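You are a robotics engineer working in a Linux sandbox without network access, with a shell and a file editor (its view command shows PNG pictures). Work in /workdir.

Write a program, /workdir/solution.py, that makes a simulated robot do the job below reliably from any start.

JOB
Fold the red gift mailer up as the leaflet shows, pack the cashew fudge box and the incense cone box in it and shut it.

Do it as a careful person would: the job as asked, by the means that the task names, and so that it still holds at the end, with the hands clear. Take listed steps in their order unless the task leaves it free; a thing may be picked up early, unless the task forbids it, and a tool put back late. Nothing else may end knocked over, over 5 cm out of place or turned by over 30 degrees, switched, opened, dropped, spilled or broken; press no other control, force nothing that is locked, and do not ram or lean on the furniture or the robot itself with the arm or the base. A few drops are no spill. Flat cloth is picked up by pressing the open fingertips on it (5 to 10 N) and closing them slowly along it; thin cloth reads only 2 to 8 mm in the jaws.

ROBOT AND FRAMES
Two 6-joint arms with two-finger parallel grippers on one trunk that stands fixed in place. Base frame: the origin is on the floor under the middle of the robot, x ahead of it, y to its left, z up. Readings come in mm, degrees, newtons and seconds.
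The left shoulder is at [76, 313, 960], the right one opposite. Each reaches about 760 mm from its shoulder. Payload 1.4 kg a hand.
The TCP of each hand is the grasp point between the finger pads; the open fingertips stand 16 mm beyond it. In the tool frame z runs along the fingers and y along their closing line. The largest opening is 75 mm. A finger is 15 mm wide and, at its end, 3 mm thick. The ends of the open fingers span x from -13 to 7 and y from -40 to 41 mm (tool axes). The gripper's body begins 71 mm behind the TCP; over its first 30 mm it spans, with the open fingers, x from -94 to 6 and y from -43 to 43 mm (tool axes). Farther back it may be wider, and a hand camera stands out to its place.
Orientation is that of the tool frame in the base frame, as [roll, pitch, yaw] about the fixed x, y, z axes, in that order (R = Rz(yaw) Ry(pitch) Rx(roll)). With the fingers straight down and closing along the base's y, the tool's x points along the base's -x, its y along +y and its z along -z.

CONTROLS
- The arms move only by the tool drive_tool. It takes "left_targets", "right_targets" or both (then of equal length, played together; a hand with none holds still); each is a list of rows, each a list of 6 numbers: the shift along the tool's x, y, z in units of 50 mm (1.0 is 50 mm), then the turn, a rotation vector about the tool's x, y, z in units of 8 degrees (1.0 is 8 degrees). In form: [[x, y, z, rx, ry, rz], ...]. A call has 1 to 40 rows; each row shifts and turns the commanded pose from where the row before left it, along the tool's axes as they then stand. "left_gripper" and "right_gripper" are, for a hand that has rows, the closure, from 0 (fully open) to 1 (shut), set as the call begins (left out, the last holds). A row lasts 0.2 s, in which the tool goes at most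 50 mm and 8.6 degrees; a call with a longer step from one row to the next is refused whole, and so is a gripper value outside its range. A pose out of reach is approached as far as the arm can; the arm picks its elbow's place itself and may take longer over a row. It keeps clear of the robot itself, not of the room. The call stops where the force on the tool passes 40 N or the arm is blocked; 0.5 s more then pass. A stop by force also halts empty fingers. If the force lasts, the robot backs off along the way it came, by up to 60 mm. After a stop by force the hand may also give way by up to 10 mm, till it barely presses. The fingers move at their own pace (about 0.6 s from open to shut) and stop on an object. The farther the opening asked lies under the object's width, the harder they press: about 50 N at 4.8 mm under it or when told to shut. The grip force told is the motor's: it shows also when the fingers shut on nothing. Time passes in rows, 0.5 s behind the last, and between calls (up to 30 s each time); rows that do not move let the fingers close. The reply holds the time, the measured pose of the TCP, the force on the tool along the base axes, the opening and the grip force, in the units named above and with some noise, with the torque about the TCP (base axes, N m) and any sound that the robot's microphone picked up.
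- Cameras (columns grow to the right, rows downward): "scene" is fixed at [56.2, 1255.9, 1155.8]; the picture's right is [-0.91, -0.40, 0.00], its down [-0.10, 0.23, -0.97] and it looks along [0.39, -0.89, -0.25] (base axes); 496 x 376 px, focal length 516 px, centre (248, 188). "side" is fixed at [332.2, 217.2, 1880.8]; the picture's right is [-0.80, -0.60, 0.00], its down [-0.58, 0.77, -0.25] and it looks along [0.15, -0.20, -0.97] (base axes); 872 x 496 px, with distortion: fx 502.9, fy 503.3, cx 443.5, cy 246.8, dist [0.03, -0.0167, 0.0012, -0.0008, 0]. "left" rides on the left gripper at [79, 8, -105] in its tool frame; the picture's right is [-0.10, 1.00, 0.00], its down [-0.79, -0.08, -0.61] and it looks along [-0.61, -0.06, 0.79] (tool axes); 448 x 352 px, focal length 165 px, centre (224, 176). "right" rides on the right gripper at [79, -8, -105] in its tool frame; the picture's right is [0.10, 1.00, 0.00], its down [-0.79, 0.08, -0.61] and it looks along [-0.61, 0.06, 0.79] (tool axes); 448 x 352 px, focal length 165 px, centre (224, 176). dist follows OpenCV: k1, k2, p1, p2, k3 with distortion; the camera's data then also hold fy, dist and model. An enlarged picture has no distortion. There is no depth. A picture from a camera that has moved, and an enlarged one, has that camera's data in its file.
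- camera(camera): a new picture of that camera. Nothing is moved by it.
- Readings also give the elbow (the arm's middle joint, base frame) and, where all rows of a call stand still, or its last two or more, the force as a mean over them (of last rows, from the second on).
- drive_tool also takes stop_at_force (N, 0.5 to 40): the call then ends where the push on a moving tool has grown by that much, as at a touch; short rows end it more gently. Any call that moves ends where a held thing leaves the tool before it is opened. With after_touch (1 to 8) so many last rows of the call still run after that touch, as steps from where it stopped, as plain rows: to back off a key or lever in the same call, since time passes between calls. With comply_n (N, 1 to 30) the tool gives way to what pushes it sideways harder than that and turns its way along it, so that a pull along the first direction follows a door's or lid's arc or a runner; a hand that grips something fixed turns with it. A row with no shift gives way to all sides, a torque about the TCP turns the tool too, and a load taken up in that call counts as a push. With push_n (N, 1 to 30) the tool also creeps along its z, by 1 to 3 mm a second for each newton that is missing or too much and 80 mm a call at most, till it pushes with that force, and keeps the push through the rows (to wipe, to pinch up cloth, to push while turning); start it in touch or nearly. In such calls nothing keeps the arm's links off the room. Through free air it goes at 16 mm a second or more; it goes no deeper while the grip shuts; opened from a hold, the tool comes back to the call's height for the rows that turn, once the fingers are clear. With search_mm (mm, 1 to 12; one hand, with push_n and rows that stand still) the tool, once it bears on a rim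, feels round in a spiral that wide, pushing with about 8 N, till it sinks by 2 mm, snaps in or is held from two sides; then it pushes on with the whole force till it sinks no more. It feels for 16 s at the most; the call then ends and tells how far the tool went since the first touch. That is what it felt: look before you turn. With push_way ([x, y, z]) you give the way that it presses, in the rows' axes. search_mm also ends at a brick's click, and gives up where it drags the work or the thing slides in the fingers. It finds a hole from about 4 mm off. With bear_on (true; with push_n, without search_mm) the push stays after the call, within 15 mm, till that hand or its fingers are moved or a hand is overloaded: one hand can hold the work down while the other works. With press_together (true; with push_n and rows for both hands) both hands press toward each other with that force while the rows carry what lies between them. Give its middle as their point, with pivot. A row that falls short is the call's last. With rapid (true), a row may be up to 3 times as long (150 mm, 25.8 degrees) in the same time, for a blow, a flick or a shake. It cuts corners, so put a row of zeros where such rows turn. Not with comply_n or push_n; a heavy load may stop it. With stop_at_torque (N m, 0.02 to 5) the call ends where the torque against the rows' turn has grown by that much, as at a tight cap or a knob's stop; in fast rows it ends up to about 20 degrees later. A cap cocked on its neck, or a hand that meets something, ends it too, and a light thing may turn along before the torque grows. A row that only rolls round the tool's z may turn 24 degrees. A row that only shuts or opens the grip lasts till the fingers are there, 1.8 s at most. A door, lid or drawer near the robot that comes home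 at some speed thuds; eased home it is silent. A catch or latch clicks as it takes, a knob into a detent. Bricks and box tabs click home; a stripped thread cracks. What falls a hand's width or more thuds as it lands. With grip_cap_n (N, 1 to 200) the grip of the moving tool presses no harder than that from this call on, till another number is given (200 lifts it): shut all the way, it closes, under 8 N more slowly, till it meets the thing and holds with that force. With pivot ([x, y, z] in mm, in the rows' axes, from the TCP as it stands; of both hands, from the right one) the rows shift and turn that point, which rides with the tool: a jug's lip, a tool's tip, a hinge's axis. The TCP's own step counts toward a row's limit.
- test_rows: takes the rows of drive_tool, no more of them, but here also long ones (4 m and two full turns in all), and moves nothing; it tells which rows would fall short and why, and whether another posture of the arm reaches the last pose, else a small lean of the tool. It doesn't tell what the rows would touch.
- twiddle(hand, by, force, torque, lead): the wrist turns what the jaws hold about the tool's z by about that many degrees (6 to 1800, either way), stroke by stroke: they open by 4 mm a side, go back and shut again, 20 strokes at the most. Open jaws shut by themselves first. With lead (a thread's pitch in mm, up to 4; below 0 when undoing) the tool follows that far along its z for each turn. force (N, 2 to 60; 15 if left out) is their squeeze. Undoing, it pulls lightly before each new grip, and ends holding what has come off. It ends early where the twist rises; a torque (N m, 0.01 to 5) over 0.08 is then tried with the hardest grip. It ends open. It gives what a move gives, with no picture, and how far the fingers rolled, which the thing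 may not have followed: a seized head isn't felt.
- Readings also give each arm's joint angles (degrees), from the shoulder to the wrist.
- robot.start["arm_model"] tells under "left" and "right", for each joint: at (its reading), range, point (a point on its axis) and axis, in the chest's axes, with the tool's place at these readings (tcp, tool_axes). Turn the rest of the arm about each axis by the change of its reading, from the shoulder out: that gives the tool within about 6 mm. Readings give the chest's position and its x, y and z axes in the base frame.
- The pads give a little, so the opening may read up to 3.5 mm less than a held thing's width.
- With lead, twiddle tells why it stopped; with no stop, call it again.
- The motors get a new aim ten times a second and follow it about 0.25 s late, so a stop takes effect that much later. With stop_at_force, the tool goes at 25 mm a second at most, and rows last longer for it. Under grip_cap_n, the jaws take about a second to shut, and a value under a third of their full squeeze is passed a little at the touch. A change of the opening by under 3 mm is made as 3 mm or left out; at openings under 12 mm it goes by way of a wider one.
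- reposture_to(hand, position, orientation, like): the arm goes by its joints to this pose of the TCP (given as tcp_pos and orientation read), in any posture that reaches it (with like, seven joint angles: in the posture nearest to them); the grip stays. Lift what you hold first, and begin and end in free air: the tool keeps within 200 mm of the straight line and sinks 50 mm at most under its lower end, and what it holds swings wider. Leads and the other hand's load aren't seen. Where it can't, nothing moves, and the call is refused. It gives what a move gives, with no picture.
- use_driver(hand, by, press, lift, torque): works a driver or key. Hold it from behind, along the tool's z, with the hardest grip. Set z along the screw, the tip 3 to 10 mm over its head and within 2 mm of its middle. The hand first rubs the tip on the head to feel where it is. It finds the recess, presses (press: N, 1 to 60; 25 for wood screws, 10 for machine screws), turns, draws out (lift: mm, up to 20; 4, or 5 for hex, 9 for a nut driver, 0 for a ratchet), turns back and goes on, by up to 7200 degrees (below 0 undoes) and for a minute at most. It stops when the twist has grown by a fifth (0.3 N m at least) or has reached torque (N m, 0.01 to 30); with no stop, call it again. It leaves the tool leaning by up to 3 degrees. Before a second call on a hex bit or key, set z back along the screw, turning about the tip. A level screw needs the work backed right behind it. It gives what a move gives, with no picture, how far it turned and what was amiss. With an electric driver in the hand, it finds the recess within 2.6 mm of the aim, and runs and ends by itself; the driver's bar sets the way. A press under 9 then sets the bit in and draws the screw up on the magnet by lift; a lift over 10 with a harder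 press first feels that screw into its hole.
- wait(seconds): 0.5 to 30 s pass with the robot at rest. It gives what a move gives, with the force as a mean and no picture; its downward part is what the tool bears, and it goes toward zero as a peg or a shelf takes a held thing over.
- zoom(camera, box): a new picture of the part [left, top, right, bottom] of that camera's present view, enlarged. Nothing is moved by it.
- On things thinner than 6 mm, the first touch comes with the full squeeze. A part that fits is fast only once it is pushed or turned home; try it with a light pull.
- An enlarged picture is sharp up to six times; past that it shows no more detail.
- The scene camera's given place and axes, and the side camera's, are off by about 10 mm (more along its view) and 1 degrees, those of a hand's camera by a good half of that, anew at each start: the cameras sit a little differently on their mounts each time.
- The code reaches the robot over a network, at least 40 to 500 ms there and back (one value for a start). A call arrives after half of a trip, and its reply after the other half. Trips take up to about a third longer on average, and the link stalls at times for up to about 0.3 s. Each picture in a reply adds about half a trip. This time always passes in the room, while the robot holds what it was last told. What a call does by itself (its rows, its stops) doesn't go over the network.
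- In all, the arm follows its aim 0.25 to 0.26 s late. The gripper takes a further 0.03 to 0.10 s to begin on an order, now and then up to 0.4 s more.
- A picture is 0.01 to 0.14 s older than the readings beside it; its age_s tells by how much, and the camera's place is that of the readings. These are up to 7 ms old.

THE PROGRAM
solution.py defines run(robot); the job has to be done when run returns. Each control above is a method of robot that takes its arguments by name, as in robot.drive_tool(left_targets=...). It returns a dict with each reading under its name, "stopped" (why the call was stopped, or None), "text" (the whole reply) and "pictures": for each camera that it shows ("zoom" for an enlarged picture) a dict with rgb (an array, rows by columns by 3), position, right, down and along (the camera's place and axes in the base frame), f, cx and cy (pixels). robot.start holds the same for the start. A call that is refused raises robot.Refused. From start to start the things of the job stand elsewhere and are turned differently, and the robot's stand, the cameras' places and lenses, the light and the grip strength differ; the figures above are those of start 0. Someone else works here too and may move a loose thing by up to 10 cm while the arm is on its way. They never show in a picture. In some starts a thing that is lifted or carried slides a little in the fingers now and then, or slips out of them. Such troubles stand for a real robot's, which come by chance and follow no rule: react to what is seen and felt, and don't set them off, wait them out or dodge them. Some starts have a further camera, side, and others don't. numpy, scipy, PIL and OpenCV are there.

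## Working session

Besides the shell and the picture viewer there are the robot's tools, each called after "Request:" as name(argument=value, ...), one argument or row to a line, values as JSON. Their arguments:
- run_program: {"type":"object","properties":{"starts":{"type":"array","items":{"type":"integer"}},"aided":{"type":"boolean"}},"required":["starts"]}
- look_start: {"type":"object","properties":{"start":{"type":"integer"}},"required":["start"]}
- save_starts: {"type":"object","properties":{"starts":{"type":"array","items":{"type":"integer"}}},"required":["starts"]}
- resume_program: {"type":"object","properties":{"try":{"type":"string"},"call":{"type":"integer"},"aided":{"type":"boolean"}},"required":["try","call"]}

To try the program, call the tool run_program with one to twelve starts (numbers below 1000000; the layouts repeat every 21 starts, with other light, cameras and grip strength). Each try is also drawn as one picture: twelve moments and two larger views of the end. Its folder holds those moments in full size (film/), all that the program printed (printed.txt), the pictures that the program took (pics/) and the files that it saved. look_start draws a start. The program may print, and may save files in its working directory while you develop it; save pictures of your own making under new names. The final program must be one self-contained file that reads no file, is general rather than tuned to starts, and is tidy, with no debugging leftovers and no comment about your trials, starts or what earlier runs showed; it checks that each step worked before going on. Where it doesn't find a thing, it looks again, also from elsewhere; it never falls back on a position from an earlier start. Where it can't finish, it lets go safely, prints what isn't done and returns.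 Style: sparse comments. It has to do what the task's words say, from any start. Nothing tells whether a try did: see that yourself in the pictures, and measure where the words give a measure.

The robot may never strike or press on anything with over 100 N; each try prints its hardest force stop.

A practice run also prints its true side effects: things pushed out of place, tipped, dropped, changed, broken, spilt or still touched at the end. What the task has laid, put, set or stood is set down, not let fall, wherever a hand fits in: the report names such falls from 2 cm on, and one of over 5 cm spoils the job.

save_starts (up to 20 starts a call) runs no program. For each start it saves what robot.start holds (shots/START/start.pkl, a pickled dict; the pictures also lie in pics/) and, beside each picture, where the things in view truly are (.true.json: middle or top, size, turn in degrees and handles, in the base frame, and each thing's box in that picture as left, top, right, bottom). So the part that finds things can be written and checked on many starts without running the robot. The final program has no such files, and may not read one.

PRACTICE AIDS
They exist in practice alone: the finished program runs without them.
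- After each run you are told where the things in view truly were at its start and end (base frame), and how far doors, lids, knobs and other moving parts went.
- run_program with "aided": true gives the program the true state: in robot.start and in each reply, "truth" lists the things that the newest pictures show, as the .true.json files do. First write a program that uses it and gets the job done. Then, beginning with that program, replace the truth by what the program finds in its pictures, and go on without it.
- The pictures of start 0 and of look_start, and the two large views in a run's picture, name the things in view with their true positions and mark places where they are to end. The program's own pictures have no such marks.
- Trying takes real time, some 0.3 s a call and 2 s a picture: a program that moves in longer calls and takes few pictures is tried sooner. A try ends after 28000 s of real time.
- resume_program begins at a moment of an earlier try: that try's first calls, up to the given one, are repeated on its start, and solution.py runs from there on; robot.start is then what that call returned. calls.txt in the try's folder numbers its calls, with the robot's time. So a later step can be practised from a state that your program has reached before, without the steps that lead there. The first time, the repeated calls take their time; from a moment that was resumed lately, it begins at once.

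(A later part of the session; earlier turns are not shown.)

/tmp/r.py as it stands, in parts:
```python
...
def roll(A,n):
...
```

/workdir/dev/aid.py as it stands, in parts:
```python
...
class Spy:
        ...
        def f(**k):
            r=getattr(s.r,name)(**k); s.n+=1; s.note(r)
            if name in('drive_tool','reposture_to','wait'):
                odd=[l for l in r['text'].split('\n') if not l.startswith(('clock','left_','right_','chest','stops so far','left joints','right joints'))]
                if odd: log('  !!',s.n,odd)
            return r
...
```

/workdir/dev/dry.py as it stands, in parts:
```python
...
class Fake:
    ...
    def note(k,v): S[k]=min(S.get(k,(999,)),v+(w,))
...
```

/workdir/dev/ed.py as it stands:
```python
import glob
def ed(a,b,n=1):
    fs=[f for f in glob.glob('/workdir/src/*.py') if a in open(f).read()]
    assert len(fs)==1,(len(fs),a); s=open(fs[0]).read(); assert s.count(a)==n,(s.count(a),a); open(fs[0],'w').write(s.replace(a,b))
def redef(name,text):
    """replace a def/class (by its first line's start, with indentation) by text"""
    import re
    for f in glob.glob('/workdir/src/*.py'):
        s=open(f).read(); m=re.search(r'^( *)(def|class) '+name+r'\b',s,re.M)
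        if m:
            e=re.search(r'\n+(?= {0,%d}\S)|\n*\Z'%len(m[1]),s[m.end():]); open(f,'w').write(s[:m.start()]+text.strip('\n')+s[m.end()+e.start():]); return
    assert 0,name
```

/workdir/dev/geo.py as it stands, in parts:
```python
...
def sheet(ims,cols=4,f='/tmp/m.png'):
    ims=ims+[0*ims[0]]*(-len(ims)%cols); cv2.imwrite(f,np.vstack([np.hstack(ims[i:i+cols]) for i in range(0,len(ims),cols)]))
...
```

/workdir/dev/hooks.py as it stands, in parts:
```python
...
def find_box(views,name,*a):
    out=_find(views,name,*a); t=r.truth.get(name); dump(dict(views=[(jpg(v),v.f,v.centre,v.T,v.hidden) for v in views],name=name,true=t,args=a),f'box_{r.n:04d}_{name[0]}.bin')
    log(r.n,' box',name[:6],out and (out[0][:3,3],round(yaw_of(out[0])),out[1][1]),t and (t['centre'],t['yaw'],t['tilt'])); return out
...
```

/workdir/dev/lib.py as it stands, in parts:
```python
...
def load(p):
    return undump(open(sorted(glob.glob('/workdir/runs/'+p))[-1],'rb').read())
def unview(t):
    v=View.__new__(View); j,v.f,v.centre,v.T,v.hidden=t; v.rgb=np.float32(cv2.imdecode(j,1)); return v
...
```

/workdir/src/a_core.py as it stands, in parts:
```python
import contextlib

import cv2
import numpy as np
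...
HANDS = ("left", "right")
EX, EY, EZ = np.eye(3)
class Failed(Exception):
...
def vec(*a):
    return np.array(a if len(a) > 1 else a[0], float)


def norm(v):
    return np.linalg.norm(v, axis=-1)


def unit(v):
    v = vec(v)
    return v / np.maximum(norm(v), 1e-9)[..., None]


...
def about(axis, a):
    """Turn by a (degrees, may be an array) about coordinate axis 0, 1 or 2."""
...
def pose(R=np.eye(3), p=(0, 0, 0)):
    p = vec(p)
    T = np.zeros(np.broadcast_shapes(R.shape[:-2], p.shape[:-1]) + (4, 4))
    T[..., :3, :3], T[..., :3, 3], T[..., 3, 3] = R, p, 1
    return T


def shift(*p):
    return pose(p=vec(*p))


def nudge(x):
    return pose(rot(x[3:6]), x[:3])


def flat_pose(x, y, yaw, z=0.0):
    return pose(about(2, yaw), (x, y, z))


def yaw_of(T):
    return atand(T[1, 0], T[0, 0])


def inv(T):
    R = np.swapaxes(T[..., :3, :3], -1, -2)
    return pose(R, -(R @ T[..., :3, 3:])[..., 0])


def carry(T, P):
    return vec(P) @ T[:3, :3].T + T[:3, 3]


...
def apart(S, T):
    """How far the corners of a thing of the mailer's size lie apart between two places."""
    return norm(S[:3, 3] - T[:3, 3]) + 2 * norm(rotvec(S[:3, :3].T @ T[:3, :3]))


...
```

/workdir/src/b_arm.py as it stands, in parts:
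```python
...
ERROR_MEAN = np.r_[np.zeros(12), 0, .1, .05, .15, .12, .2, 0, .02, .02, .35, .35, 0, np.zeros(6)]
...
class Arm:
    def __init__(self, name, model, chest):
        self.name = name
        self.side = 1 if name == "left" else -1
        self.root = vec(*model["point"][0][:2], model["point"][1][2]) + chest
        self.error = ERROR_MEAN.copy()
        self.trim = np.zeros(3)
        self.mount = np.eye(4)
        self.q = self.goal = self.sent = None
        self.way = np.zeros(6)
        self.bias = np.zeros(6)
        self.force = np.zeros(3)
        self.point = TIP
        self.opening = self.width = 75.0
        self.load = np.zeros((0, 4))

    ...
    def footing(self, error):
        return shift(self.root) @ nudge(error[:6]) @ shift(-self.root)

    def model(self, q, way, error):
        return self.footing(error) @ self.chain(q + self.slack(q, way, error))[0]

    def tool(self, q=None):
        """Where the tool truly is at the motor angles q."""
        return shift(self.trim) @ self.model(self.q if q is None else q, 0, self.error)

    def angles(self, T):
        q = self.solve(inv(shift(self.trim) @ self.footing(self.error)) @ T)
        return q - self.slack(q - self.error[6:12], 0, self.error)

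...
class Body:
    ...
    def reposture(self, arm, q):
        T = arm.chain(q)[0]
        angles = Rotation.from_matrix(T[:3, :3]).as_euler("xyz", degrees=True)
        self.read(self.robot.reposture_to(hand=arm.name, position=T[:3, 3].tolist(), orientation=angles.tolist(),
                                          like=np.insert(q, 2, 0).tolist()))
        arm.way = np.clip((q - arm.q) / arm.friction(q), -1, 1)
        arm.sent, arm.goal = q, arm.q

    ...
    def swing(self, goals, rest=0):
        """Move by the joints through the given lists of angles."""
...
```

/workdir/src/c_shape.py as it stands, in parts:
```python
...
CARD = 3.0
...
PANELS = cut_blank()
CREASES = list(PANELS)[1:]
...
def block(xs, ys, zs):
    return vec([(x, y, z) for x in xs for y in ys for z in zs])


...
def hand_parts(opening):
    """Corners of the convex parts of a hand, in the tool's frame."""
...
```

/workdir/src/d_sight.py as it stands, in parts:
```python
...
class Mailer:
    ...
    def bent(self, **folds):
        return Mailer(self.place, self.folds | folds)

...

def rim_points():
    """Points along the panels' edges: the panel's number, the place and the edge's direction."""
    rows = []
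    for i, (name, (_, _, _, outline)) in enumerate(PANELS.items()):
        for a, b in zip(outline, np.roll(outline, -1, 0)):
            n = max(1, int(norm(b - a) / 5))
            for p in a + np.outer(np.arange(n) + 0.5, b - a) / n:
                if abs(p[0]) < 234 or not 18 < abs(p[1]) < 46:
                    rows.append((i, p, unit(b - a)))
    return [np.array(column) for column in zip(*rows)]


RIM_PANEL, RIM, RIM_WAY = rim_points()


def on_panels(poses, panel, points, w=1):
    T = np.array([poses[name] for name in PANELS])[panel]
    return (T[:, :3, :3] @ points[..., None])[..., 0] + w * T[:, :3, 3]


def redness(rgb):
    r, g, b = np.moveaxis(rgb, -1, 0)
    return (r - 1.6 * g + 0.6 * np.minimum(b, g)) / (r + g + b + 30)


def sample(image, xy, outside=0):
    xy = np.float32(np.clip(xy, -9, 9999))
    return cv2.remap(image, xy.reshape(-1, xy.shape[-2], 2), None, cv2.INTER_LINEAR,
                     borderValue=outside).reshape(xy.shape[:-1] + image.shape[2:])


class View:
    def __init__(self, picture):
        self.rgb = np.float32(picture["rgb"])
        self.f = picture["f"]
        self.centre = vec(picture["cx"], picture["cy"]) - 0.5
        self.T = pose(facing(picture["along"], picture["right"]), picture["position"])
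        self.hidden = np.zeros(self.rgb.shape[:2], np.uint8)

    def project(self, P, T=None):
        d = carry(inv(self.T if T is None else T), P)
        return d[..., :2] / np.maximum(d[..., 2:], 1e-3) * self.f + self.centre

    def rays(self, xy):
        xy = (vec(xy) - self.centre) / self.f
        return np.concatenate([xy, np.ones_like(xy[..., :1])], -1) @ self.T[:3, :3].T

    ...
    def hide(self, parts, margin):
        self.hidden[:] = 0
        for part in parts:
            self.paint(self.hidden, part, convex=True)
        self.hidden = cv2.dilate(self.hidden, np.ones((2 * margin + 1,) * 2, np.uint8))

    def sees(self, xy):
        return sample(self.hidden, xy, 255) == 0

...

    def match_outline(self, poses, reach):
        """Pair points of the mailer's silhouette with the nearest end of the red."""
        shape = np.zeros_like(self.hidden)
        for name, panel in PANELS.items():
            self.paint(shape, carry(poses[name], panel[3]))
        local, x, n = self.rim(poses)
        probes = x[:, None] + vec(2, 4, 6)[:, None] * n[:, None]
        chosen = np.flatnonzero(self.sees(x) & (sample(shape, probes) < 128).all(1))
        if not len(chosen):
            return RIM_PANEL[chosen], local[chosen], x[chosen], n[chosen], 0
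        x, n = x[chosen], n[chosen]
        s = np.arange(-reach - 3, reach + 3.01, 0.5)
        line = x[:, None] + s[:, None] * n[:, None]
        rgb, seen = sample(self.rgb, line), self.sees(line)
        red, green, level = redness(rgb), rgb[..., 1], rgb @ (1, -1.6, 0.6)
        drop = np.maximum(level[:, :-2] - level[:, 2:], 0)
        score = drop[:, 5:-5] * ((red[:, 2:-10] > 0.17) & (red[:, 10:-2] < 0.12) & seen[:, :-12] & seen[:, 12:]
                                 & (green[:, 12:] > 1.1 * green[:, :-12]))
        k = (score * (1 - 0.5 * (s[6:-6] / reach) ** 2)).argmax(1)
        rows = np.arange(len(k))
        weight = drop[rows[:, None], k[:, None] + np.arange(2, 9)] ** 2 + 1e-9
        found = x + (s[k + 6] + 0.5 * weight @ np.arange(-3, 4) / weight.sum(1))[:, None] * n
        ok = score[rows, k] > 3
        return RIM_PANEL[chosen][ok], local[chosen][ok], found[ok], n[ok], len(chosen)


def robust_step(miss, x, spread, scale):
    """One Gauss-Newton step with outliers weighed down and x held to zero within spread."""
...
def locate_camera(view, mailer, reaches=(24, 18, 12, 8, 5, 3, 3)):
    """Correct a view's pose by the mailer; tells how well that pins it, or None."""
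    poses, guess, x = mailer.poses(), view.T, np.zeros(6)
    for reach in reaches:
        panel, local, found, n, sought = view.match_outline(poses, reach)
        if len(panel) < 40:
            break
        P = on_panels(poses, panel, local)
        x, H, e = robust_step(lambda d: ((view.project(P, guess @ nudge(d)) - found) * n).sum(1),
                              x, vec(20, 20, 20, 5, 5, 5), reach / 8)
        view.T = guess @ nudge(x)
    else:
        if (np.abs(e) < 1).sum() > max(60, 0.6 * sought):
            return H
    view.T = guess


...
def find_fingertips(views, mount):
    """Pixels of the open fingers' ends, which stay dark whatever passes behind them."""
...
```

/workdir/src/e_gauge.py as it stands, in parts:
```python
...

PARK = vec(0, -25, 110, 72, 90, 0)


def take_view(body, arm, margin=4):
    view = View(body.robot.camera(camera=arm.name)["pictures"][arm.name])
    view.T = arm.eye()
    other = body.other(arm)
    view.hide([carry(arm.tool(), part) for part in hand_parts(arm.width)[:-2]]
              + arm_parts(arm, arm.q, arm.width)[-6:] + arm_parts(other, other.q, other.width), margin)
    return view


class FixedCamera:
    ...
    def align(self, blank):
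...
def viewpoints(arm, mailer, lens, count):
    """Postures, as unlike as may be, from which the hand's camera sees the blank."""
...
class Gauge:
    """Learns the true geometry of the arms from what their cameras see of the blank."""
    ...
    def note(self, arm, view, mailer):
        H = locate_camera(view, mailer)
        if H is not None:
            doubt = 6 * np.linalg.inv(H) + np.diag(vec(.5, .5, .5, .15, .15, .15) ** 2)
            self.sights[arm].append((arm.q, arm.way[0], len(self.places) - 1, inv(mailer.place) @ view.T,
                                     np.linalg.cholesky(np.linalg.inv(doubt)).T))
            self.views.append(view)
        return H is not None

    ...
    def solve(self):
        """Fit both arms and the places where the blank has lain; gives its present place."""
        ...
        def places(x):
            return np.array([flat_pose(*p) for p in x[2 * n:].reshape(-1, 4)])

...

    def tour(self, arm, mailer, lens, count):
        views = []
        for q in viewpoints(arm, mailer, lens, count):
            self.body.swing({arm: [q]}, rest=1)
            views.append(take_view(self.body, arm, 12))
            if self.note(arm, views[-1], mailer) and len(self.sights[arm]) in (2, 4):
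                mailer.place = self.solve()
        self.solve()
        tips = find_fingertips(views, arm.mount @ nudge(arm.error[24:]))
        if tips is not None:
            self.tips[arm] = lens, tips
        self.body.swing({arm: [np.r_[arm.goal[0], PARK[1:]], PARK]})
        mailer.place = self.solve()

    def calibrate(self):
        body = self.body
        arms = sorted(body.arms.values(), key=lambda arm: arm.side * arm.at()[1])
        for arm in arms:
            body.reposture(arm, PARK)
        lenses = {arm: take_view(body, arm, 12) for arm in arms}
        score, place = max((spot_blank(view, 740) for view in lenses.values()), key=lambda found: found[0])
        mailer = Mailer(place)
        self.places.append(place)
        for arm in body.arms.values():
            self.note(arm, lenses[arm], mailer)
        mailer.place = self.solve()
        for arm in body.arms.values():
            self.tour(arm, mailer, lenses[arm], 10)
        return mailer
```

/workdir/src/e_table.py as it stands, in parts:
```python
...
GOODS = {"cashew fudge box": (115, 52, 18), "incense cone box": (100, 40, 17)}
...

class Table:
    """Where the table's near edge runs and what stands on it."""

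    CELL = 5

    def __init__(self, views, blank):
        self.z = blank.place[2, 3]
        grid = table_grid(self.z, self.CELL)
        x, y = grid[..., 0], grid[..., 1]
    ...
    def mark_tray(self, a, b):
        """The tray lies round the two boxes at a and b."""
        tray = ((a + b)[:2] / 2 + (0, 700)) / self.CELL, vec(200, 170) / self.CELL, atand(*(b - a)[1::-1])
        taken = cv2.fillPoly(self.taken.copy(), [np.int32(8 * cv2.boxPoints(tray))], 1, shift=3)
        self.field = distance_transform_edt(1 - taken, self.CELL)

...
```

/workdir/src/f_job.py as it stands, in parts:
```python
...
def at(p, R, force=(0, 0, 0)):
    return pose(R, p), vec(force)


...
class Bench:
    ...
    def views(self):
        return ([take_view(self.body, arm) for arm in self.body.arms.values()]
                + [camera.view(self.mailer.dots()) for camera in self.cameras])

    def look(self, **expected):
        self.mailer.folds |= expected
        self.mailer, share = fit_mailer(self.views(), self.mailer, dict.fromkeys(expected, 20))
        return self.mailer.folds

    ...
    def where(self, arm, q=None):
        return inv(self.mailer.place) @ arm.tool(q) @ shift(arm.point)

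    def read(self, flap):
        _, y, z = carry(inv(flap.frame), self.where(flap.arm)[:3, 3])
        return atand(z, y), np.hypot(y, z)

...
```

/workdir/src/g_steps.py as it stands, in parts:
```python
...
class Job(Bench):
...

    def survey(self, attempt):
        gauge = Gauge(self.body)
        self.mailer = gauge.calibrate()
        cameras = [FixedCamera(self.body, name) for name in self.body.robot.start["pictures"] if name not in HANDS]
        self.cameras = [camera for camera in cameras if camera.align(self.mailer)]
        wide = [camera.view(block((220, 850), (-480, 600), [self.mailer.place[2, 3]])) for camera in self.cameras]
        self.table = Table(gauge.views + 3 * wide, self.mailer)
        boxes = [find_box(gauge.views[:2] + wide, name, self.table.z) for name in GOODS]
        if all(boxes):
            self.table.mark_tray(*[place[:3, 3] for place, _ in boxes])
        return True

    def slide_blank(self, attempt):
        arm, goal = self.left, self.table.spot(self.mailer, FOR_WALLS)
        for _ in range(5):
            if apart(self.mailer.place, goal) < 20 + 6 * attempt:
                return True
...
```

View /tmp/m.png

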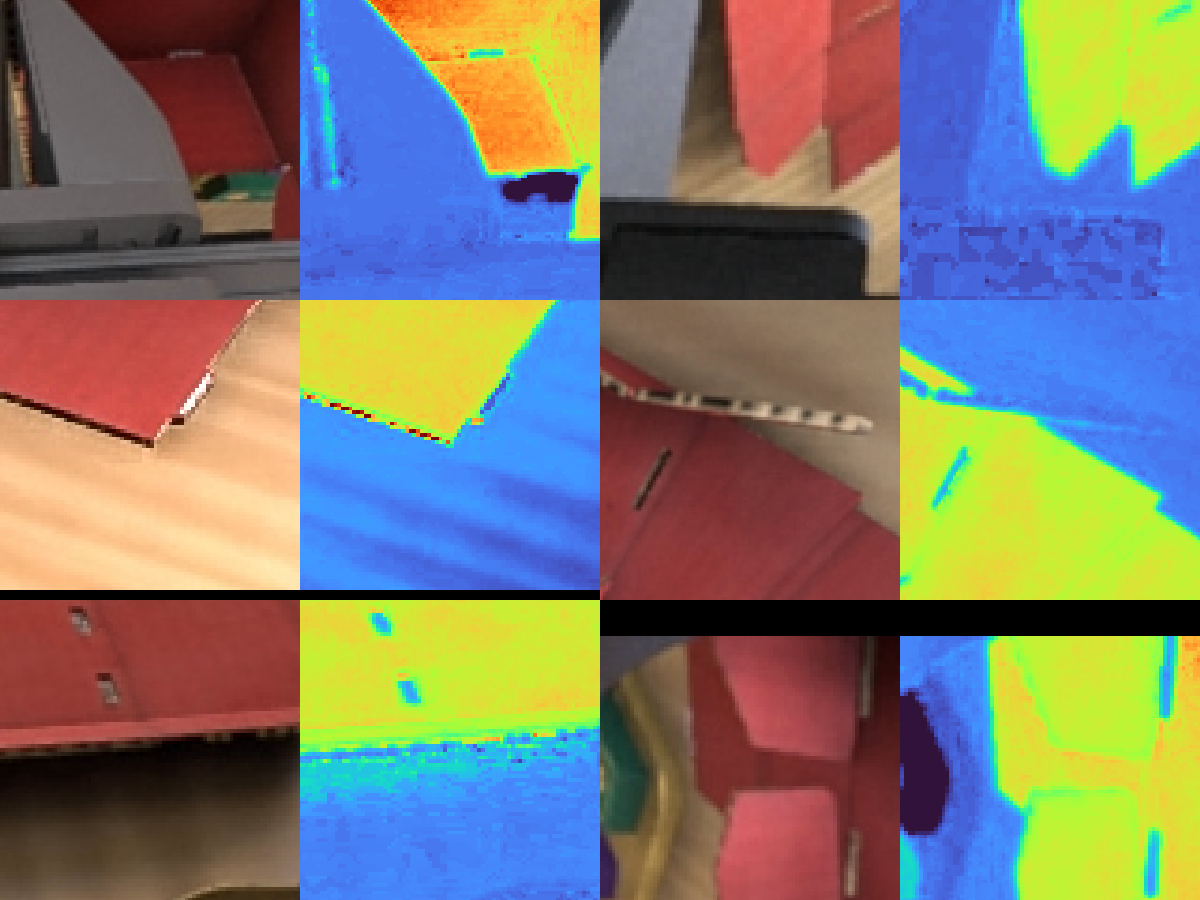

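```bash
cd /workdir && cat > /tmp/e.py <<'E'
exec(open('/workdir/dev/ed.py').read())
redef('rim_points','''
def rim_points():
    """Points along the panels' edges: panel number, place, direction and whether the brown flutes show there."""
    rows = []
    for i, (name, (_, hinge, axis, outline)) in enumerate(PANELS.items()):
        for a, b in zip(outline, np.roll(outline, -1, 0)):
            n = max(1, int(norm(b - a) / 5))
            for p in a + np.outer(np.arange(n) + 0.5, b - a) / n:
                cut = name[:3] in ("ear", "win", "tuc") and norm(np.cross(p - hinge, axis)) > 1.5 or p[1] < -124
                if abs(p[0]) < 234 or not 18 < abs(p[1]) < 46:
                    rows.append((i, p, unit(b - a), cut))
    return [np.array(column) for column in zip(*rows)]


def panel_map():
    numbers = np.full((641, 641), 255, np.uint8)
    for i, panel in enumerate(PANELS.values()):
        cv2.fillPoly(numbers, [np.int32(8 * (panel[3][:, :2] + 320))], i, shift=3)
    return numbers
''')
ed('RIM_PANEL, RIM, RIM_WAY = rim_points()','RIM_PANEL, RIM, RIM_WAY, RIM_CUT = rim_points()\nPANEL_MAP = panel_map()')
redef('rim','''
    def depth(self, poses, xy):
        """How far ahead the mailer lies at each pixel."""
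        T = inv(np.array([poses[name] for name in PANELS]))
        eye, ray = T[:, :3] @ self.T[:, 3], np.tensordot(self.rays(xy), T[:, :3, :3], (-1, -1))
        depth = -eye[:, 2] / (ray[..., 2] + 1e-12)
        u, v = (np.clip(eye[:, i] + depth * ray[..., i] + 320.5, 0, 640).astype(int) for i in (0, 1))
        return np.where((PANEL_MAP[v, u] == np.arange(len(T))) & (depth > 0), depth, np.inf).min(-1)

    def rim(self, poses):
        """Visible edges: panel number, point, pixel, outward direction and whether no card lies behind."""
        faces = [RIM + (0, 0, z) for z in (CARD / 2, -CARD / 2)]
        P = [on_panels(poses, RIM_PANEL, p) for p in faces]
        x = [self.project(p) for p in P]
        along = unit(self.project(P[0] + on_panels(poses, RIM_PANEL, RIM_WAY, 0)) - x[0])
        n = along[:, ::-1] * (1, -1)
        out = self.project(P[0] + on_panels(poses, RIM_PANEL, np.cross(RIM_WAY, EZ), 0)) - x[0]
        n *= np.sign((out * n).sum(1))[:, None]
        thick = ((x[0] - x[1]) * n).sum(1)
        upper, outer = ((thick > 0) != RIM_CUT)[:, None], np.where(thick[:, None] > 0, *x)
        k = np.flatnonzero(self.sees(outer))
        behind = (self.depth(poses, outer[k, None] + vec(1.5, 4, 6)[:, None] * n[k, None])
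                  - carry(inv(self.T), P[0][k])[:, 2:]).min(1)
        k, behind = k[behind > 12], behind[behind > 12]
        solid = np.isfinite(self.depth(poses, outer[k] - (np.abs(thick[k, None]) + 2.5) * n[k]))
        k = k[solid]
        return RIM_PANEL[k], np.where(upper, *faces)[k], np.where(upper, *x)[k], n[k], np.isinf(behind[solid])
''')
redef('match_outline','''
    def match_edges(self, poses, reach):
        """Pair the mailer's edges with the nearest steps in the red; gives also how well each one fits."""
        panel, local, x, n, free = self.rim(poses)
        if not len(panel):
            return panel, local, x, n, np.zeros(0)
        s = np.arange(-reach - 3, reach + 3.01, 0.5)
        line = x[:, None] + s[:, None] * n[:, None]
        rgb, seen = sample(self.rgb, line), self.sees(line)
        red, level = redness(rgb), rgb @ np.float32((1, -1.6, 0.6))
        step = np.abs(level[:, :-2] - level[:, 2:])
        inside, outside = level[:, 2:-10], level[:, 10:-2]
        plain = ~free[:, None] & (np.abs(inside - outside) > 0.1 * (inside + outside) + 3)
        score = step[:, 5:-5] * ((red[:, 2:-10] > 0.17) & ((red[:, 10:-2] < 0.12) | plain) & seen[:, :-12] & seen[:, 12:])
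        k = (np.sqrt(score) * (1 - 0.5 * (s[6:-6] / reach) ** 2)).argmax(1)
        rows = np.arange(len(k))
        weight = step[rows[:, None], k[:, None] + np.arange(2, 9)] ** 2 + 1e-9
        off = s[k + 6] + 0.5 * weight @ np.arange(-3, 4) / weight.sum(1)
        ok = score[rows, k] > 3
        fit = (ok / (1 + (off / (0.7 * reach)) ** 4))[seen[:, 2 * reach:-2 * reach].all(1)]
        return panel[ok], local[ok], (x + off[:, None] * n)[ok], n[ok], fit
''')
ed('panel, local, found, n, sought = view.match_outline(poses, reach)','panel, local, found, n, sought = view.match_edges(poses, reach)')
ed('max(60, 0.6 * sought)','max(60, 0.6 * len(sought))')
ed('''        self.hidden = np.zeros(self.rgb.shape[:2], np.uint8)
''','''        self.hidden = np.zeros(self.rgb.shape[:2], np.uint8)
        self.doubt = 4.0
''')
ed('''    view.T = arm.eye()
''','''    view.T, view.doubt = arm.eye(), 1.2 + norm(arm.force) / 5
''')
redef('fit_mailer','''
def agreement(views, mailer, reach=3):
    """Edges found less those missed, and the share found."""
    poses = mailer.poses()
    fit = np.concatenate([view.match_edges(poses, reach)[-1] for view in views])
    return (fit - 0.45).sum(), fit.sum() / max(len(fit), 60)


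def snap_to_edges(views, guess, doubts, reaches):
    """The nearby mailer that best fits the edges, with the views shifted within their doubt."""
    names = list(doubts)
    spread = np.r_[30, 30, 15, list(doubts.values()), np.repeat([view.doubt for view in views], 3)] / 3

    def state(x):
        folds = guess.folds | {name: guess.folds[name] + d for name, d in zip(names, x[3:])}
        shifted = [copy.copy(view) for view in views]
        for view, slip in zip(shifted, x[3 + len(names):].reshape(-1, 3)):
            view.T = shift(slip) @ view.T
        return shifted, Mailer(guess.place @ flat_pose(*x[:3]), folds)

    def miss(x):
        shifted, mailer = state(x)
        poses = mailer.poses()
        return np.concatenate([((view.project(on_panels(poses, panel, local)) - found) * n).sum(1)
                               for view, (panel, local, found, n, _) in zip(shifted, matches)])

    x = np.zeros(len(spread))
    for reach in reaches:
        shifted, mailer = state(x)
        matches = [view.match_edges(mailer.poses(), reach) for view in shifted]
        x = robust_step(miss, x, spread, reach / 5)[0]
    return state(x)


def rough_place(views, mailer, spread):
    """The place within spread (x, y, turn) at which most of the mailer looks red."""
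    rng = np.random.default_rng(0)
    dots = rng.permutation(Mailer(np.eye(4), mailer.folds).dots())[:240]
    reds = [cv2.blur(np.float32(np.where(redness(view.rgb) > 0.15, 1, -3) * (view.hidden == 0)), (3, 3)) for view in views]
    x = vec(*mailer.place[:2, 3], yaw_of(mailer.place)) + rng.uniform(-1, 1, (int(np.prod(spread) ** 0.56), 3)) * spread
    for count, step in ((60, 10), (120, 6), (240, 3), (240, 2), (240, 0)):
        P = dots[:count] @ about(2, -x[:, 2]) + (x * (1, 1, 0) + mailer.place[2, 3] * EZ)[:, None]
        best = x[np.argsort(-sum(sample(red, view.project(P)).sum(1) for view, red in zip(views, reds)))[:30]]
        x = np.r_[best, best.repeat(15, 0) + step * rng.normal(size=(450, 3)) * (1, 1, 0.6)]
    return flat_pose(*x[0], mailer.place[2, 3])


def fit_mailer(views, guess, unsure):
    """The mailer's place and folds that best explain the views, and the share of its edges found."""
    doubts = {name: 4 for name in CREASES if abs(guess.folds[name]) > 3} | {"lid": 1} | dict.fromkeys(unsure, 15)
    if "B" in doubts:
        doubts["B"] = 10

    def settle(start):
        shifted, mailer = snap_to_edges(views, start, doubts, (20, 14, 9, 6, 4))
        for name in unsure:
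            angles = np.r_[mailer.folds[name], np.linspace(-70 * name.startswith("ear"), 110, 31)]
            scores = [agreement(shifted, mailer.bent(**{name: a}), 5)[0] - min(abs(a - guess.folds[name]) / 4, 6)
                      for a in angles]
            mailer.folds[name] = angles[np.argmax(scores)]
        shifted, mailer = snap_to_edges(views, mailer, doubts, (9, 5, 3))
        return *agreement(shifted, mailer), mailer

    fits = [settle(guess)]
    if fits[0][1] < 0.7:
        fits.append(settle(Mailer(rough_place(views, guess, (130, 130, 45)), guess.folds)))
    _, share, mailer = max(fits, key=lambda fit: fit[0])
    return mailer, share
''')
ed('import contextlib\n','import contextlib\nimport copy\n')
ed('fit_mailer(self.views(), self.mailer, dict.fromkeys(expected, 20))','fit_mailer(self.views(), self.mailer, list(expected))')
E
python3 /tmp/e.py; cat > dev/t_fit.py <<'E'
# t_fit.py GLOB [mode] : fit_mailer on saved looks. modes: side (no side camera), hands, move, fail
import sys,os
os.environ['OMP_NUM_THREADS']=os.environ['OPENBLAS_NUM_THREADS']='1'
exec(open('/workdir/dev/lib.py').read()); cv2.setNumThreads(1); mode=' '.join(sys.argv[2:])
def case(f):
    d=load(f); V=[unview(t) for t in d['views']]
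    for v,F in zip(V,d['force']+[14,14]): v.doubt=1.2+F/5
    return d,V
def one(f):
    d,V=case(f); g=d['guess']; t=d['true']; un=list(d['args'][0]); rng=np.random.default_rng(int(f[-8:-4]))
    if t is None: return None,0,0,1,0
    if 'side' in mode: V=V[:3]
    if 'hands' in mode: V=V[:2]
    if 'move' in mode: g.place=g.place@flat_pose(*unit(rng.normal(size=2))*rng.uniform(20,100),rng.uniform(-25,25))
    if 'fail' in mode:
        if not un: return None,0,0,1,0
        for k in un: g.folds[k]+=45*(-1 if g.folds[k]>60 else 1)
    t0=time.process_time(); m,q=fit_mailer(V,g,un); dt=time.process_time()-t0; D=inv(t.place)@m.place
    bad=[f'{k}={m.folds[k]:.0f}/{t.folds[k]:.0f}' for k in CREASES if k in d['seen'] and abs(m.folds[k]-t.folds[k])>(3 if k in'FB' else 6)]
    return (f"{f[:3]}{f[9:-13]}/{f[-7:-4]} s{d['step']} q{q:.2f} {D[:2,3].round()} {yaw_of(D):.1f} "+' '.join(bad) if bad or apart(t.place,m.place)>7 or q<.6 else None),dt,apart(t.place,m.place),q,1
if __name__=='__main__':
    from multiprocessing import Pool
    fs=[f[14:] for f in sorted(glob.glob('/workdir/runs/'+sys.argv[1]+'/fit_*.bin'))]; O=[o for o in Pool(2).map(one,fs,1) if o[-1]]
    for o in O:
        if o[0]: print(o[0])
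    A=vec([o[1:] for o in O]); print(len(O),'time %.2f'%A[:,0].mean(),'off',np.quantile(A[:,1],(.5,.9)),'q',np.quantile(100*A[:,2],(.02,.1,.5)))
E
python3 dev/t_fit.py '080*'
```

```text
0801/344 s10 q0.75 [2. 3.] 0.5 wingR=-0/9
0801/385 s11 q0.76 [ 2. -0.] 0.3 earFR=81/90 topR=68/79 innerR=117/100
56 time 0.62 off [3.5 4.7] q [74.2 75.6 83.7]
```

```bash
cd /workdir && for m in side hands "side move" "side fail"; do echo "-- $m"; python3 dev/t_fit.py '080*' $m; done
```

```text
-- side
0801/344 s10 q0.79 [3. 3.] 0.8 earBR=96/90 wingR=-0/9
0801/385 s11 q0.85 [ 3. -0.] 0.4 earFR=81/90
0802/151 s4 q0.85 [ 5. -3.] 1.1 
0802/297 s9 q0.79 [1. 5.] 1.1 
56 time 0.45 off [3.5 5.2] q [71.8 79.2 86.5]
-- hands
0801/134 s3 q0.63 [-1.  2.] 1.1 B=26/23
0801/188 s5 q0.79 [2. 1.] 1.5 earFR=-35/-19
0801/236 s7 q0.77 [-2.  4.] -0.2 earFR=-5/86
0801/282 s9 q0.70 [-0.  4.] 1.6 
0801/344 s10 q0.85 [2. 4.] 0.2 wingR=-0/9
0801/385 s11 q0.82 [ 2. -0.] 0.2 earFR=81/90 topR=89/79
0801/414 s12 q0.83 [ 3. -1.] -0.4 earFL=82/88
0802/105 s2 q0.79 [-1. -6.] 0.8 
0802/171 s4 q0.88 [ 1. -1.] 0.8 F=14/17
0802/200 s5 q0.82 [3. 1.] 1.4 earFR=-35/-16
0802/297 s9 q0.66 [2. 7.] 2.1 
56 time 0.32 off [3.9 5.3] q [63.  77.4 87.6]
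-- side move
0801/344 s10 q0.78 [1. 3.] 0.7 wingR=-0/9
0801/385 s11 q0.85 [ 3. -0.] 0.4 earFR=81/90
0802/145 s3 q0.58 [3. 4.] 1.8 F=22/17
0802/151 s4 q0.85 [ 5. -3.] 1.1 
0802/297 s9 q0.79 [1. 5.] 1.1 
56 time 0.74 off [3.5 5.2] q [71.4 78.7 86.4]
-- side fail
0801/344 s10 q0.79 [3. 3.] 0.8 wingR=-0/9
0801/385 s11 q0.84 [ 3. -0.] 0.4 earFR=82/90 outerR=99/90 topR=91/79 innerR=14/100
0802/250 s7 q0.80 [-2.  3.] 0.1 earFR=-4/89
0802/297 s9 q0.80 [1. 5.] 1.1 
19 time 0.88 off [3.5 5. ] q [69.4 74.  84.1]
```

```bash
cd /workdir && cat > /tmp/a.py <<'E'
import sys; sys.argv=['','']; __name__='x'
exec(open('/workdir/dev/t_fit.py').read())
for f in sorted(glob.glob('/workdir/runs/080*/fit_*.bin'))[::2]:
    d,V=case(f[14:]); m,q=fit_mailer(V,d['guess'],list(d['args'][0])); S,m=snap_to_edges(V,m,{},(5,3))
    print(f[23:-4],d['step'],np.round(d['force']),*[(s.T-v.T)[:3,3].round().astype(int) for s,v in zip(S,V)],[len(s.match_edges(m.poses(),3)[0]) for s in S])
E
python3 /tmp/a.py | tr -s ' ' | sed 's/\[ /[/g'
```

```text
1/fit_0056 1 [0. 0.] [0 0 1] [0 -1 0] [-2 7 -3] [-2 -2 -1] [143, 172, 269, 241]
1/fit_0069 1 [0. 0.] [0 -1 -1] [0 0 0] [-1 5 -1] [-2 1 -1] [158, 199, 290, 252]
1/fit_0081 1 [0. 0.] [0 -1 -1] [1 0 1] [-1 6 -1] [-2 -1 0] [101, 147, 251, 242]
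1/fit_0094 2 [0. 0.] [-1 -1 -2] [1 0 0] [0 7 -2] [-1 -1 0] [132, 135, 259, 197]
1/fit_0119 3 [0. 0.] [0 0 1] [1 0 -1] [-1 4 -1] [-2 1 1] [159, 165, 269, 229]
1/fit_0140 4 [0. 0.] [0 1 -1] [0 -1 -2] [2 2 -1] [1 -2 2] [260, 131, 231, 268]
1/fit_0166 5 [0. 0.] [0 1 0] [0 -1 -1] [-1 4 -1] [-3 -1 2] [129, 187, 219, 202]
1/fit_0194 6 [0. 0.] [0 -1 1] [0 1 1] [-1 4 -1] [-1 -1 -1] [151, 273, 373, 223]
1/fit_0219 6 [15. 0.] [3 -1 3] [-1 0 -1] [3 2 0] [2 1 0] [60, 290, 155, 234]
1/fit_0245 8 [0. 0.] [-1 -1 0] [1 1 2] [-1 2 -2] [-1 -2 1] [295, 241, 462, 255]
1/fit_0282 9 [0. 15.] [-1 0 -1] [3 1 3] [3 2 0] [2 1 1] [180, 62, 309, 282]
1/fit_0300 10 [17. 0.] [0 -1 2] [0 0 0] [-2 1 -1] [-2 0 1] [95, 183, 149, 245]
1/fit_0331 10 [17. 0.] [-1 -1 2] [0 0 0] [-2 2 -2] [-3 -1 2] [96, 182, 164, 242]
1/fit_0351 11 [0. 0.] [0 -1 -1] [-1 0 1] [2 6 -1] [1 -1 2] [100, 339, 357, 267]
1/fit_0394 12 [0. 0.] [0 -2 0] [-1 2 1] [1 6 -2] [1 -2 0] [297, 177, 396, 300]
1/fit_0423 12 [0. 17.] [0 0 0] [3 0 6] [-2 4 -1] [0 0 2] [194, 106, 279, 287]
2/fit_0055 1 [0. 0.] [1 0 -2] [-1 1 0] [-1 -2 -2] [2 0 -3] [91, 189, 309, 275]
2/fit_0068 1 [0. 0.] [1 0 -1] [0 1 1] [-5 -4 -4] [0 -1 -3] [152, 164, 293, 266]
2/fit_0081 2 [0. 0.] [0 -1 -2] [1 1 -1] [-7 -3 -5] [-1 0 0] [141, 119, 265, 149]
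2/fit_0124 2 [0. 0.] [-1 0 -2] [1 0 -2] [-6 -4 -4] [1 -1 -3] [124, 157, 276, 177]
2/fit_0145 3 [0. 0.] [0 1 -1] [0 -1 -2] [-4 -3 -3] [0 0 -1] [221, 135, 278, 233]
2/fit_0171 4 [0. 0.] [0 -2 -1] [0 2 2] [-1 -2 -1] [0 0 3] [220, 204, 313, 364]
2/fit_0200 5 [0. 0.] [1 1 -1] [-2 -1 -2] [1 0 1] [0 0 3] [164, 207, 310, 239]
2/fit_0213 6 [0. 0.] [0 0 0] [0 1 1] [-1 -2 0] [0 -2 1] [86, 220, 295, 251]
2/fit_0250 7 [15. 0.] [1 -2 2] [0 0 -1] [2 1 0] [2 2 0] [72, 281, 259, 221]
2/fit_0280 8 [0. 15.] [0 0 -2] [4 2 2] [1 0 1] [0 1 -2] [270, 109, 251, 284]
2/fit_0306 10 [0. 0.] [0 -1 0] [0 1 1] [0 -1 0] [1 0 3] [219, 199, 280, 275]
2/fit_0337 10 [0. 0.] [-1 -1 0] [1 1 1] [0 0 -1] [2 1 3] [231, 197, 276, 273]
```

```bash
cd /workdir && cat > /tmp/a.py <<'E'
exec(open('/workdir/dev/lib.py').read())
ims=[]
for s in '12':
  J=load(f'080_start{s}/ck_1_*')
  for c in 'ci':
    d=load(f'080_start{s}/box_*_{c}.bin'); V=[unview(t) for t in d['views']]; P=vec(d['true']['centre'])+(*J.off,J.table.z-740)
    print(P,d['true']['yaw'],[(lambda o:o and (o[0][:2,3].round(),round(yaw_of(o[0]))))(find_box([v],d['name'],*d['args'])) for v in V])
  for v in V:
    c=v.project(P); k=2.5; A=np.array([[k,0,125-k*c[0]],[0,k,125-k*c[1]]]); ims.append(cv2.circle(cv2.warpAffine(np.uint8(v.rgb[...,::-1]*(1-v.hidden[...,None]/600)),A,(250,250)),(125,125),3,(0,255,255)))
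sheet(ims,4)
E
python3 /tmp/a.py
```

```text
[ 572.2 -174.8  757.7] -15.0 [(array([ 553., -206.]), 160), (array([ 552., -211.]), 161), None, (array([ 574., -175.]), 165)]
[592.2 -84.8 756.7] -10.0 [(array([ 582., -116.]), 166), None, None, (array([594., -84.]), 171)]
[396.9 -86.9 755.4] -134.0 [(array([ 431., -117.]), 48), (array([ 431., -120.]), 48), (array([410., -79.]), 46), (array([400., -87.]), 47)]
[ 465.9 -148.9  754.4] -129.0 [(array([ 503., -179.]), 53), (array([ 506., -182.]), 53), (array([ 481., -138.]), 52), (array([ 470., -148.]), 53)]
```

View /tmp/m.png

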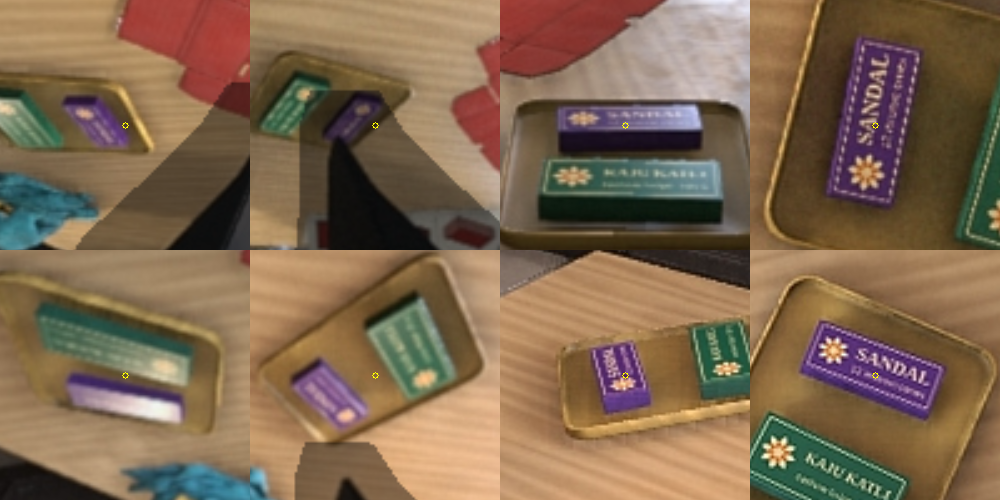

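```bash
cd /workdir && cat > /tmp/e.py <<'E'
exec(open('/workdir/dev/ed.py').read())
ed('        self.trim = np.zeros(3)\n','')
ed('return shift(self.trim) @ self.model(','return self.model(')
ed('inv(shift(self.trim) @ self.footing(self.error))','inv(self.footing(self.error))')
redef('spot_blank','XXDEL'); ed('XXDEL\n\n\n','')
redef('rough_place','''
def rough_place(views, mailer, spread, count):
    """The place within spread (x, y, z, turn) at which most of the mailer looks red."""
    rng = np.random.default_rng(0)
    dots = rng.permutation(Mailer(np.eye(4), mailer.folds).dots())
    reds = [np.float32(np.where(redness(view.rgb) > 0.15, 1, -2) * (view.hidden == 0)) for view in views]
    x = vec(*mailer.place[:3, 3], yaw_of(mailer.place)) + rng.uniform(-1, 1, (count, 4)) * spread
    for used, step in ((50, 20), (120, 12), (240, 7), (240, 4), (240, 2), (240, 0)):
        P = dots[:used] @ about(2, -x[:, 3]) + x[:, None, :3]
        best = x[np.argsort(-sum(sample(red, view.project(P)).sum(1) for view, red in zip(views, reds)))[:10 + 4 * step]]
        x = np.r_[best, (best + step * rng.normal(size=(20, *best.shape)) * (1, 1, spread[2] > 0, 0.6)).reshape(-1, 4)]
    return pose(about(2, x[0, 3]), x[0, :3])
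''')
ed('rough_place(views, guess, (130, 130, 45))','rough_place(views, guess, (130, 130, 0, 45), 2000)')
ed('''            self.views.append(view)
        return''','''        self.views.append((arm, arm.q, view))
        return''')
redef('tour','''
    def tour(self, arm, mailer, lens, count):
        for q in viewpoints(arm, mailer, lens, count):
            self.body.swing({arm: [q]}, rest=1)
            if self.note(arm, take_view(self.body, arm, 12), mailer) and len(self.sights[arm]) in (2, 4):
                mailer.place = self.solve()
        self.body.swing({arm: [np.r_[arm.goal[0], PARK[1:]], PARK]}, rest=1)
        if len(self.sights[arm]) < 0.6 * count:
            raise Failed(f"the {arm.name} camera hardly sees the blank")
        self.solve()
        tips = find_fingertips([view for owner, _, view in self.views if owner is arm], arm.mount @ nudge(arm.error[24:]))
        if tips is not None:
            self.tips[arm] = lens, tips
        mailer.place = self.solve()
''')
redef('calibrate','''
    def calibrate(self, count):
        """Find the flat blank and measure both arms on it; gives the blank and all views taken."""
        body = self.body
        for arm in sorted(self.sights, key=lambda arm: arm.side * arm.at()[1]):
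            arm.error = ERROR_MEAN.copy()
            body.reposture(arm, PARK)
        lenses = {arm: take_view(body, arm, 12) for arm in self.sights}
        mailer = Mailer(shift((body.left.root + body.right.root) / 2 + (420, 0, -220)))
        mailer.place = rough_place(list(lenses.values()), mailer, (220, 450, 20, 180), 30000)
        self.places.append(mailer.place)
        for arm in self.sights:
            self.note(arm, lenses[arm], mailer)
        mailer.place = self.solve()
        for arm in self.sights:
            self.tour(arm, mailer, lenses[arm], count)
        for arm, q, view in self.views:
            view.T = arm.eye(q)
        return mailer, [view for _, _, view in self.views]
''')
redef('survey','''
    def survey(self, attempt):
        self.mailer, views = Gauge(self.body).calibrate(10 + 3 * attempt)
        self.table, self.cameras = Table(views, self.mailer), []
        before, share = fit_mailer(views[:2], self.mailer, [])
        self.look()
        if share < 0.5 or apart(before.place, self.mailer.place) > 7:
            raise Failed("the blank has been moved")
        cameras = [FixedCamera(self.body, name) for name in self.body.robot.start["pictures"] if name not in HANDS]
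        self.cameras = [camera for camera in cameras if camera.align(self.mailer)]
        wide = self.overviews()
        self.table = Table(views + 3 * wide, self.mailer)
        boxes = [spot_box(views[1::-1] + wide + views[:1:-1], name, self.table.z) for name in GOODS]
        if all(boxes):
            self.table.mark_tray(*[place[:3, 3] for place, _ in boxes])
''')
ed('''class Table:''','''def spot_box(views, name, table):
    return next(filter(None, (find_box([view], name, table) for view in views)), None)


class Table:''')
redef('look','''
    def overviews(self):
        return [camera.view(block((220, 850), (-480, 600), [self.table.z])) for camera in self.cameras]

    def look(self, *unsure):
        """Find the mailer anew, and the angles of the folds named."""
        mailer, share = fit_mailer(self.views(), self.mailer, unsure)
        if share < 0.5:
            raise Failed("the mailer does not look as expected")
        self.mailer = mailer
''')
E
python3 /tmp/e.py; cat > /tmp/a.py <<'E'
exec(open('/workdir/dev/lib.py').read())
import json
for d in sorted(glob.glob('/workdir/runs/*')):
    ps=sorted(glob.glob(d+'/pics/*.png'))
    ps=[p for p in ps if '/000_' not in p][:2]
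    if len(ps)==2 and {p.split('_')[-1] for p in ps}=={'left.png','right.png'}: print(d[14:],end=' ')
print(open(ps[0][:-3]+'json').read()[:600])
E
python3 /tmp/a.py
```

```text
019_start1 019_start1002 019_start14 019_start9 020_start1002 020_start11 020_start8 021_start28 022_start28 023_start28 024_start28 025_start28 026_start28 027_start28 028_start28 029_start28 043_start28 054_start28 080_start1 080_start2 {"position": [146.0, -309.1, 1112.9], "right": [-0.0967, 0.9941, -0.0492], "down": [0.4783, 0.0898, 0.8736], "along": [0.8728, 0.061, -0.4841], "f": 164.7, "cx": 224.0, "cy": 176.0, "age_s": 0.047}
```

```bash
cd /workdir && cat > /tmp/a.py <<'E'
exec(open('/workdir/dev/lib.py').read())
import json
def truth(lay):
    for f in glob.glob(f'/workdir/shots/{lay%21}/pics/*.true.json'):
        for t in json.load(open(f))['things']:
            if t['name']=='red gift mailer': return flat_pose(*t['centre'][:2],t['yaw'],740)
def hv(p,a):
    v=View(p); v.hide([carry(v.T@inv(a.mount),x) for x in hand_parts(75)[:-2]],12); return v
def test(V,s):
    t=truth(s); t0=time.time(); T=rough_place(V,Mailer(shift(480,0,740)),(220,450,20,180),30000); D=inv(t)@T
    return f"{s}:{norm(D[:2,3]):.0f},{D[2,3]:.0f},{yaw_of(D):.0f}"+''.join('-+'[locate_camera(v,Mailer(T)) is not None] for v in V[:2])
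for d in '019_start1 019_start1002 019_start14 019_start9 020_start11 020_start8 021_start28 080_start2'.split():
    ps=[p for p in sorted(glob.glob('/workdir/runs/'+d+'/pics/*.png')) if '/000_' not in p][:2]
    print(test([hv(json.load(open(p[:-3]+'json'))|{'rgb':cv2.imread(p)[...,::-1]},L if 'left' in p else R) for p in ps],int(d.split('start')[1])),end=' ')
print()
for s in range(20):
    P=pickle.load(open(f'/workdir/shots/{s}/start.pkl','rb'))['pictures']; print(test([hv(P['left'],L),hv(P['right'],R),View(P['scene'])],s),end=' ')
E
time python3 /tmp/a.py
```

```text
1:103,-54,-1++ 1002:125,-10,119-- 14:123,-20,-129-- 9:51,-36,-3++ 11:12,-30,-6++ 8:50,-80,-6++ 28:54,-47,-0++ 2:52,-48,0++ 
0:28,-17,-3++ 1:6,8,-2++ 2:39,17,1+- 3:28,-6,-0++ 4:64,-20,-1++ 5:22,-22,0++ 6:13,-13,2+- 7:60,-24,-0++ 8:33,-11,1++ 9:27,-9,-4++ 10:50,-29,-6++ 11:25,-1,-3++ 12:10,-17,-3++ 13:22,-17,-1+- 14:14,11,0++ 15:20,-25,2++ 16:12,-10,-6++ 17:13,-21,-1++ 18:17,17,1++ 19:10,-5,-3++ 
real	0m15.595s
user	0m13.716s
sys	0m2.732s
```

```bash
cd /workdir && cat > /tmp/e.py <<'E'
exec(open('/workdir/dev/ed.py').read())
redef('rough_place','''
def rough_place(views, mailer, spread, count):
    """The place within spread (x, y, turn) at which most of the mailer looks red."""
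    rng, z = np.random.default_rng(0), mailer.place[2, 3]
    dots = rng.permutation(Mailer(np.eye(4), mailer.folds).dots())
    reds = [np.float32(np.where(redness(view.rgb) > 0.15, 1, -2) * (view.hidden == 0)) for view in views]
    x = vec(*mailer.place[:2, 3], yaw_of(mailer.place)) + rng.uniform(-1, 1, (count, 3)) * spread
    for used, step in ((50, 20), (120, 12), (240, 7), (240, 4), (240, 2), (240, 0)):
        P = dots[:used] @ about(2, -x[:, 2]) + (x * (1, 1, 0) + z * EZ)[:, None]
        best = x[np.argsort(-sum(sample(red, view.project(P)).sum(1) for view, red in zip(views, reds)))[:10 + 4 * step]]
        x = np.r_[best, (best + step * rng.normal(size=(20, *best.shape)) * (1, 1, 0.6)).reshape(-1, 3)]
    return flat_pose(*x[0], z)
''')
ed('(130, 130, 0, 45)','(130, 130, 45)')
ed('''        mailer = Mailer(shift((body.left.root + body.right.root) / 2 + (420, 0, -220)))
        mailer.place = rough_place(list(lenses.values()), mailer, (220, 450, 20, 180), 30000)
''','''        fixed = [View(picture) for name, picture in body.robot.start["pictures"].items() if name not in HANDS]
        mailer = Mailer(rough_place([*lenses.values(), *fixed], Mailer(shift(USUAL_TABLE)), (220, 450, 180), 30000))
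''')
ed('''PARK = vec(0, -25, 110, 72, 90, 0)
''','''PARK = vec(0, -25, 110, 72, 90, 0)
USUAL_TABLE = vec(480, 0, 740)  # where the search begins; the height is measured too
''')
E
python3 /tmp/e.py; sed -i 's/(220,450,20,180)/(220,450,180)/; s/,{D\[2,3\]:.0f}//' /tmp/a.py; python3 /tmp/a.py;  sed -i "s/for p in ps\],int/for p in ps]+[View(json.load(open('\/workdir\/runs\/'+d+'\/pics\/000_scene.json'))|{'rgb':cv2.imread('\/workdir\/runs\/'+d+'\/pics\/000_scene.png')[...,::-1]})],int/; s/range(20)/range(0)/" /tmp/a.py; echo; python3 /tmp/a.py
```

```text
1:28,-2++ 1002:118,120-- 14:120,-123-- 9:17,-1++ 11:33,-1++ 8:74,-103-- 28:6,-3++ 2:25,-2++ 
0:23,2++ 1:25,4++ 2:25,2+- 3:31,2++ 4:32,1++ 5:21,3++ 6:18,0+- 7:22,1++ 8:16,1++ 9:15,-3++ 10:12,-2++ 11:26,-4++ 12:11,-2++ 13:20,-1+- 14:38,1++ 15:9,0++ 16:16,-2++ 17:6,-2++ 18:38,-4++ 19:7,-3++ 
1:16,-5++ 1002:38,-1++ 14:118,-123-- 9:21,-2++ 11:28,-5++ 8:2,-0++ 28:26,-2++ 2:14,-2++ 
```

```bash
cd /workdir && python3 - <<'E'
s=open('/tmp/a.py').read()
s=s.replace("def test(V,s):\n","def test(V,s): return f'{s}:'+'|'.join(test1(V,v,s) for v in V)\ndef test1(V,v,s):\n").replace("rough_place(V,","rough_place([v],").replace('f"{s}:{norm','f"{norm').replace("locate_camera(v,","locate_camera(copy.copy(v),").replace('range(0)','range(20)')
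open('/tmp/a.py','w').write(s)
E
time python3 /tmp/a.py
```

```text
1:26,1++|33,-4++|29,-2++ 1002:23,3++|95,2-+|26,1++ 14:63,-1++|17,6++|41,0++ 9:15,-1++|14,-6++|32,-0++ 11:35,-0++|29,-1++|31,-1++ 8:76,-111--|40,1++|3,0++ 28:9,-3++|23,-1++|66,-1++ 2:75,-22--|27,-2++|19,-1++ 
0:25,2++|14,-139--|16,1++ 1:6,0++|170,171--|29,-2++ 2:51,5+-|95,-4--|19,-1+- 3:15,-2++|31,6++|28,0++ 4:104,-121--|67,122--|28,1++ 5:37,4++|61,3-+|23,-0++ 6:11,3+-|248,-86--|26,1+- 7:3,-2++|88,146--|24,0++ 8:46,6++|32,4++|3,0++ 9:16,0++|22,-12++|32,-0++ 10:2,1++|39,-12++|21,-6++ 11:21,-4++|27,-3++|31,-1++ 12:5,3++|88,-137--|16,-1++ 13:16,1+-|82,-91--|33,-0+- 14:19,3++|162,123--|41,0++ 15:18,-1++|131,-113--|49,3++ 16:30,3++|122,-147--|15,-1++ 17:25,-7++|142,172--|22,-0+- 18:8,7++|25,4++|55,0+- 19:17,5++|27,-13++|14,-0++ 
real	0m23.148s
user	0m20.570s
sys	0m3.662s
```

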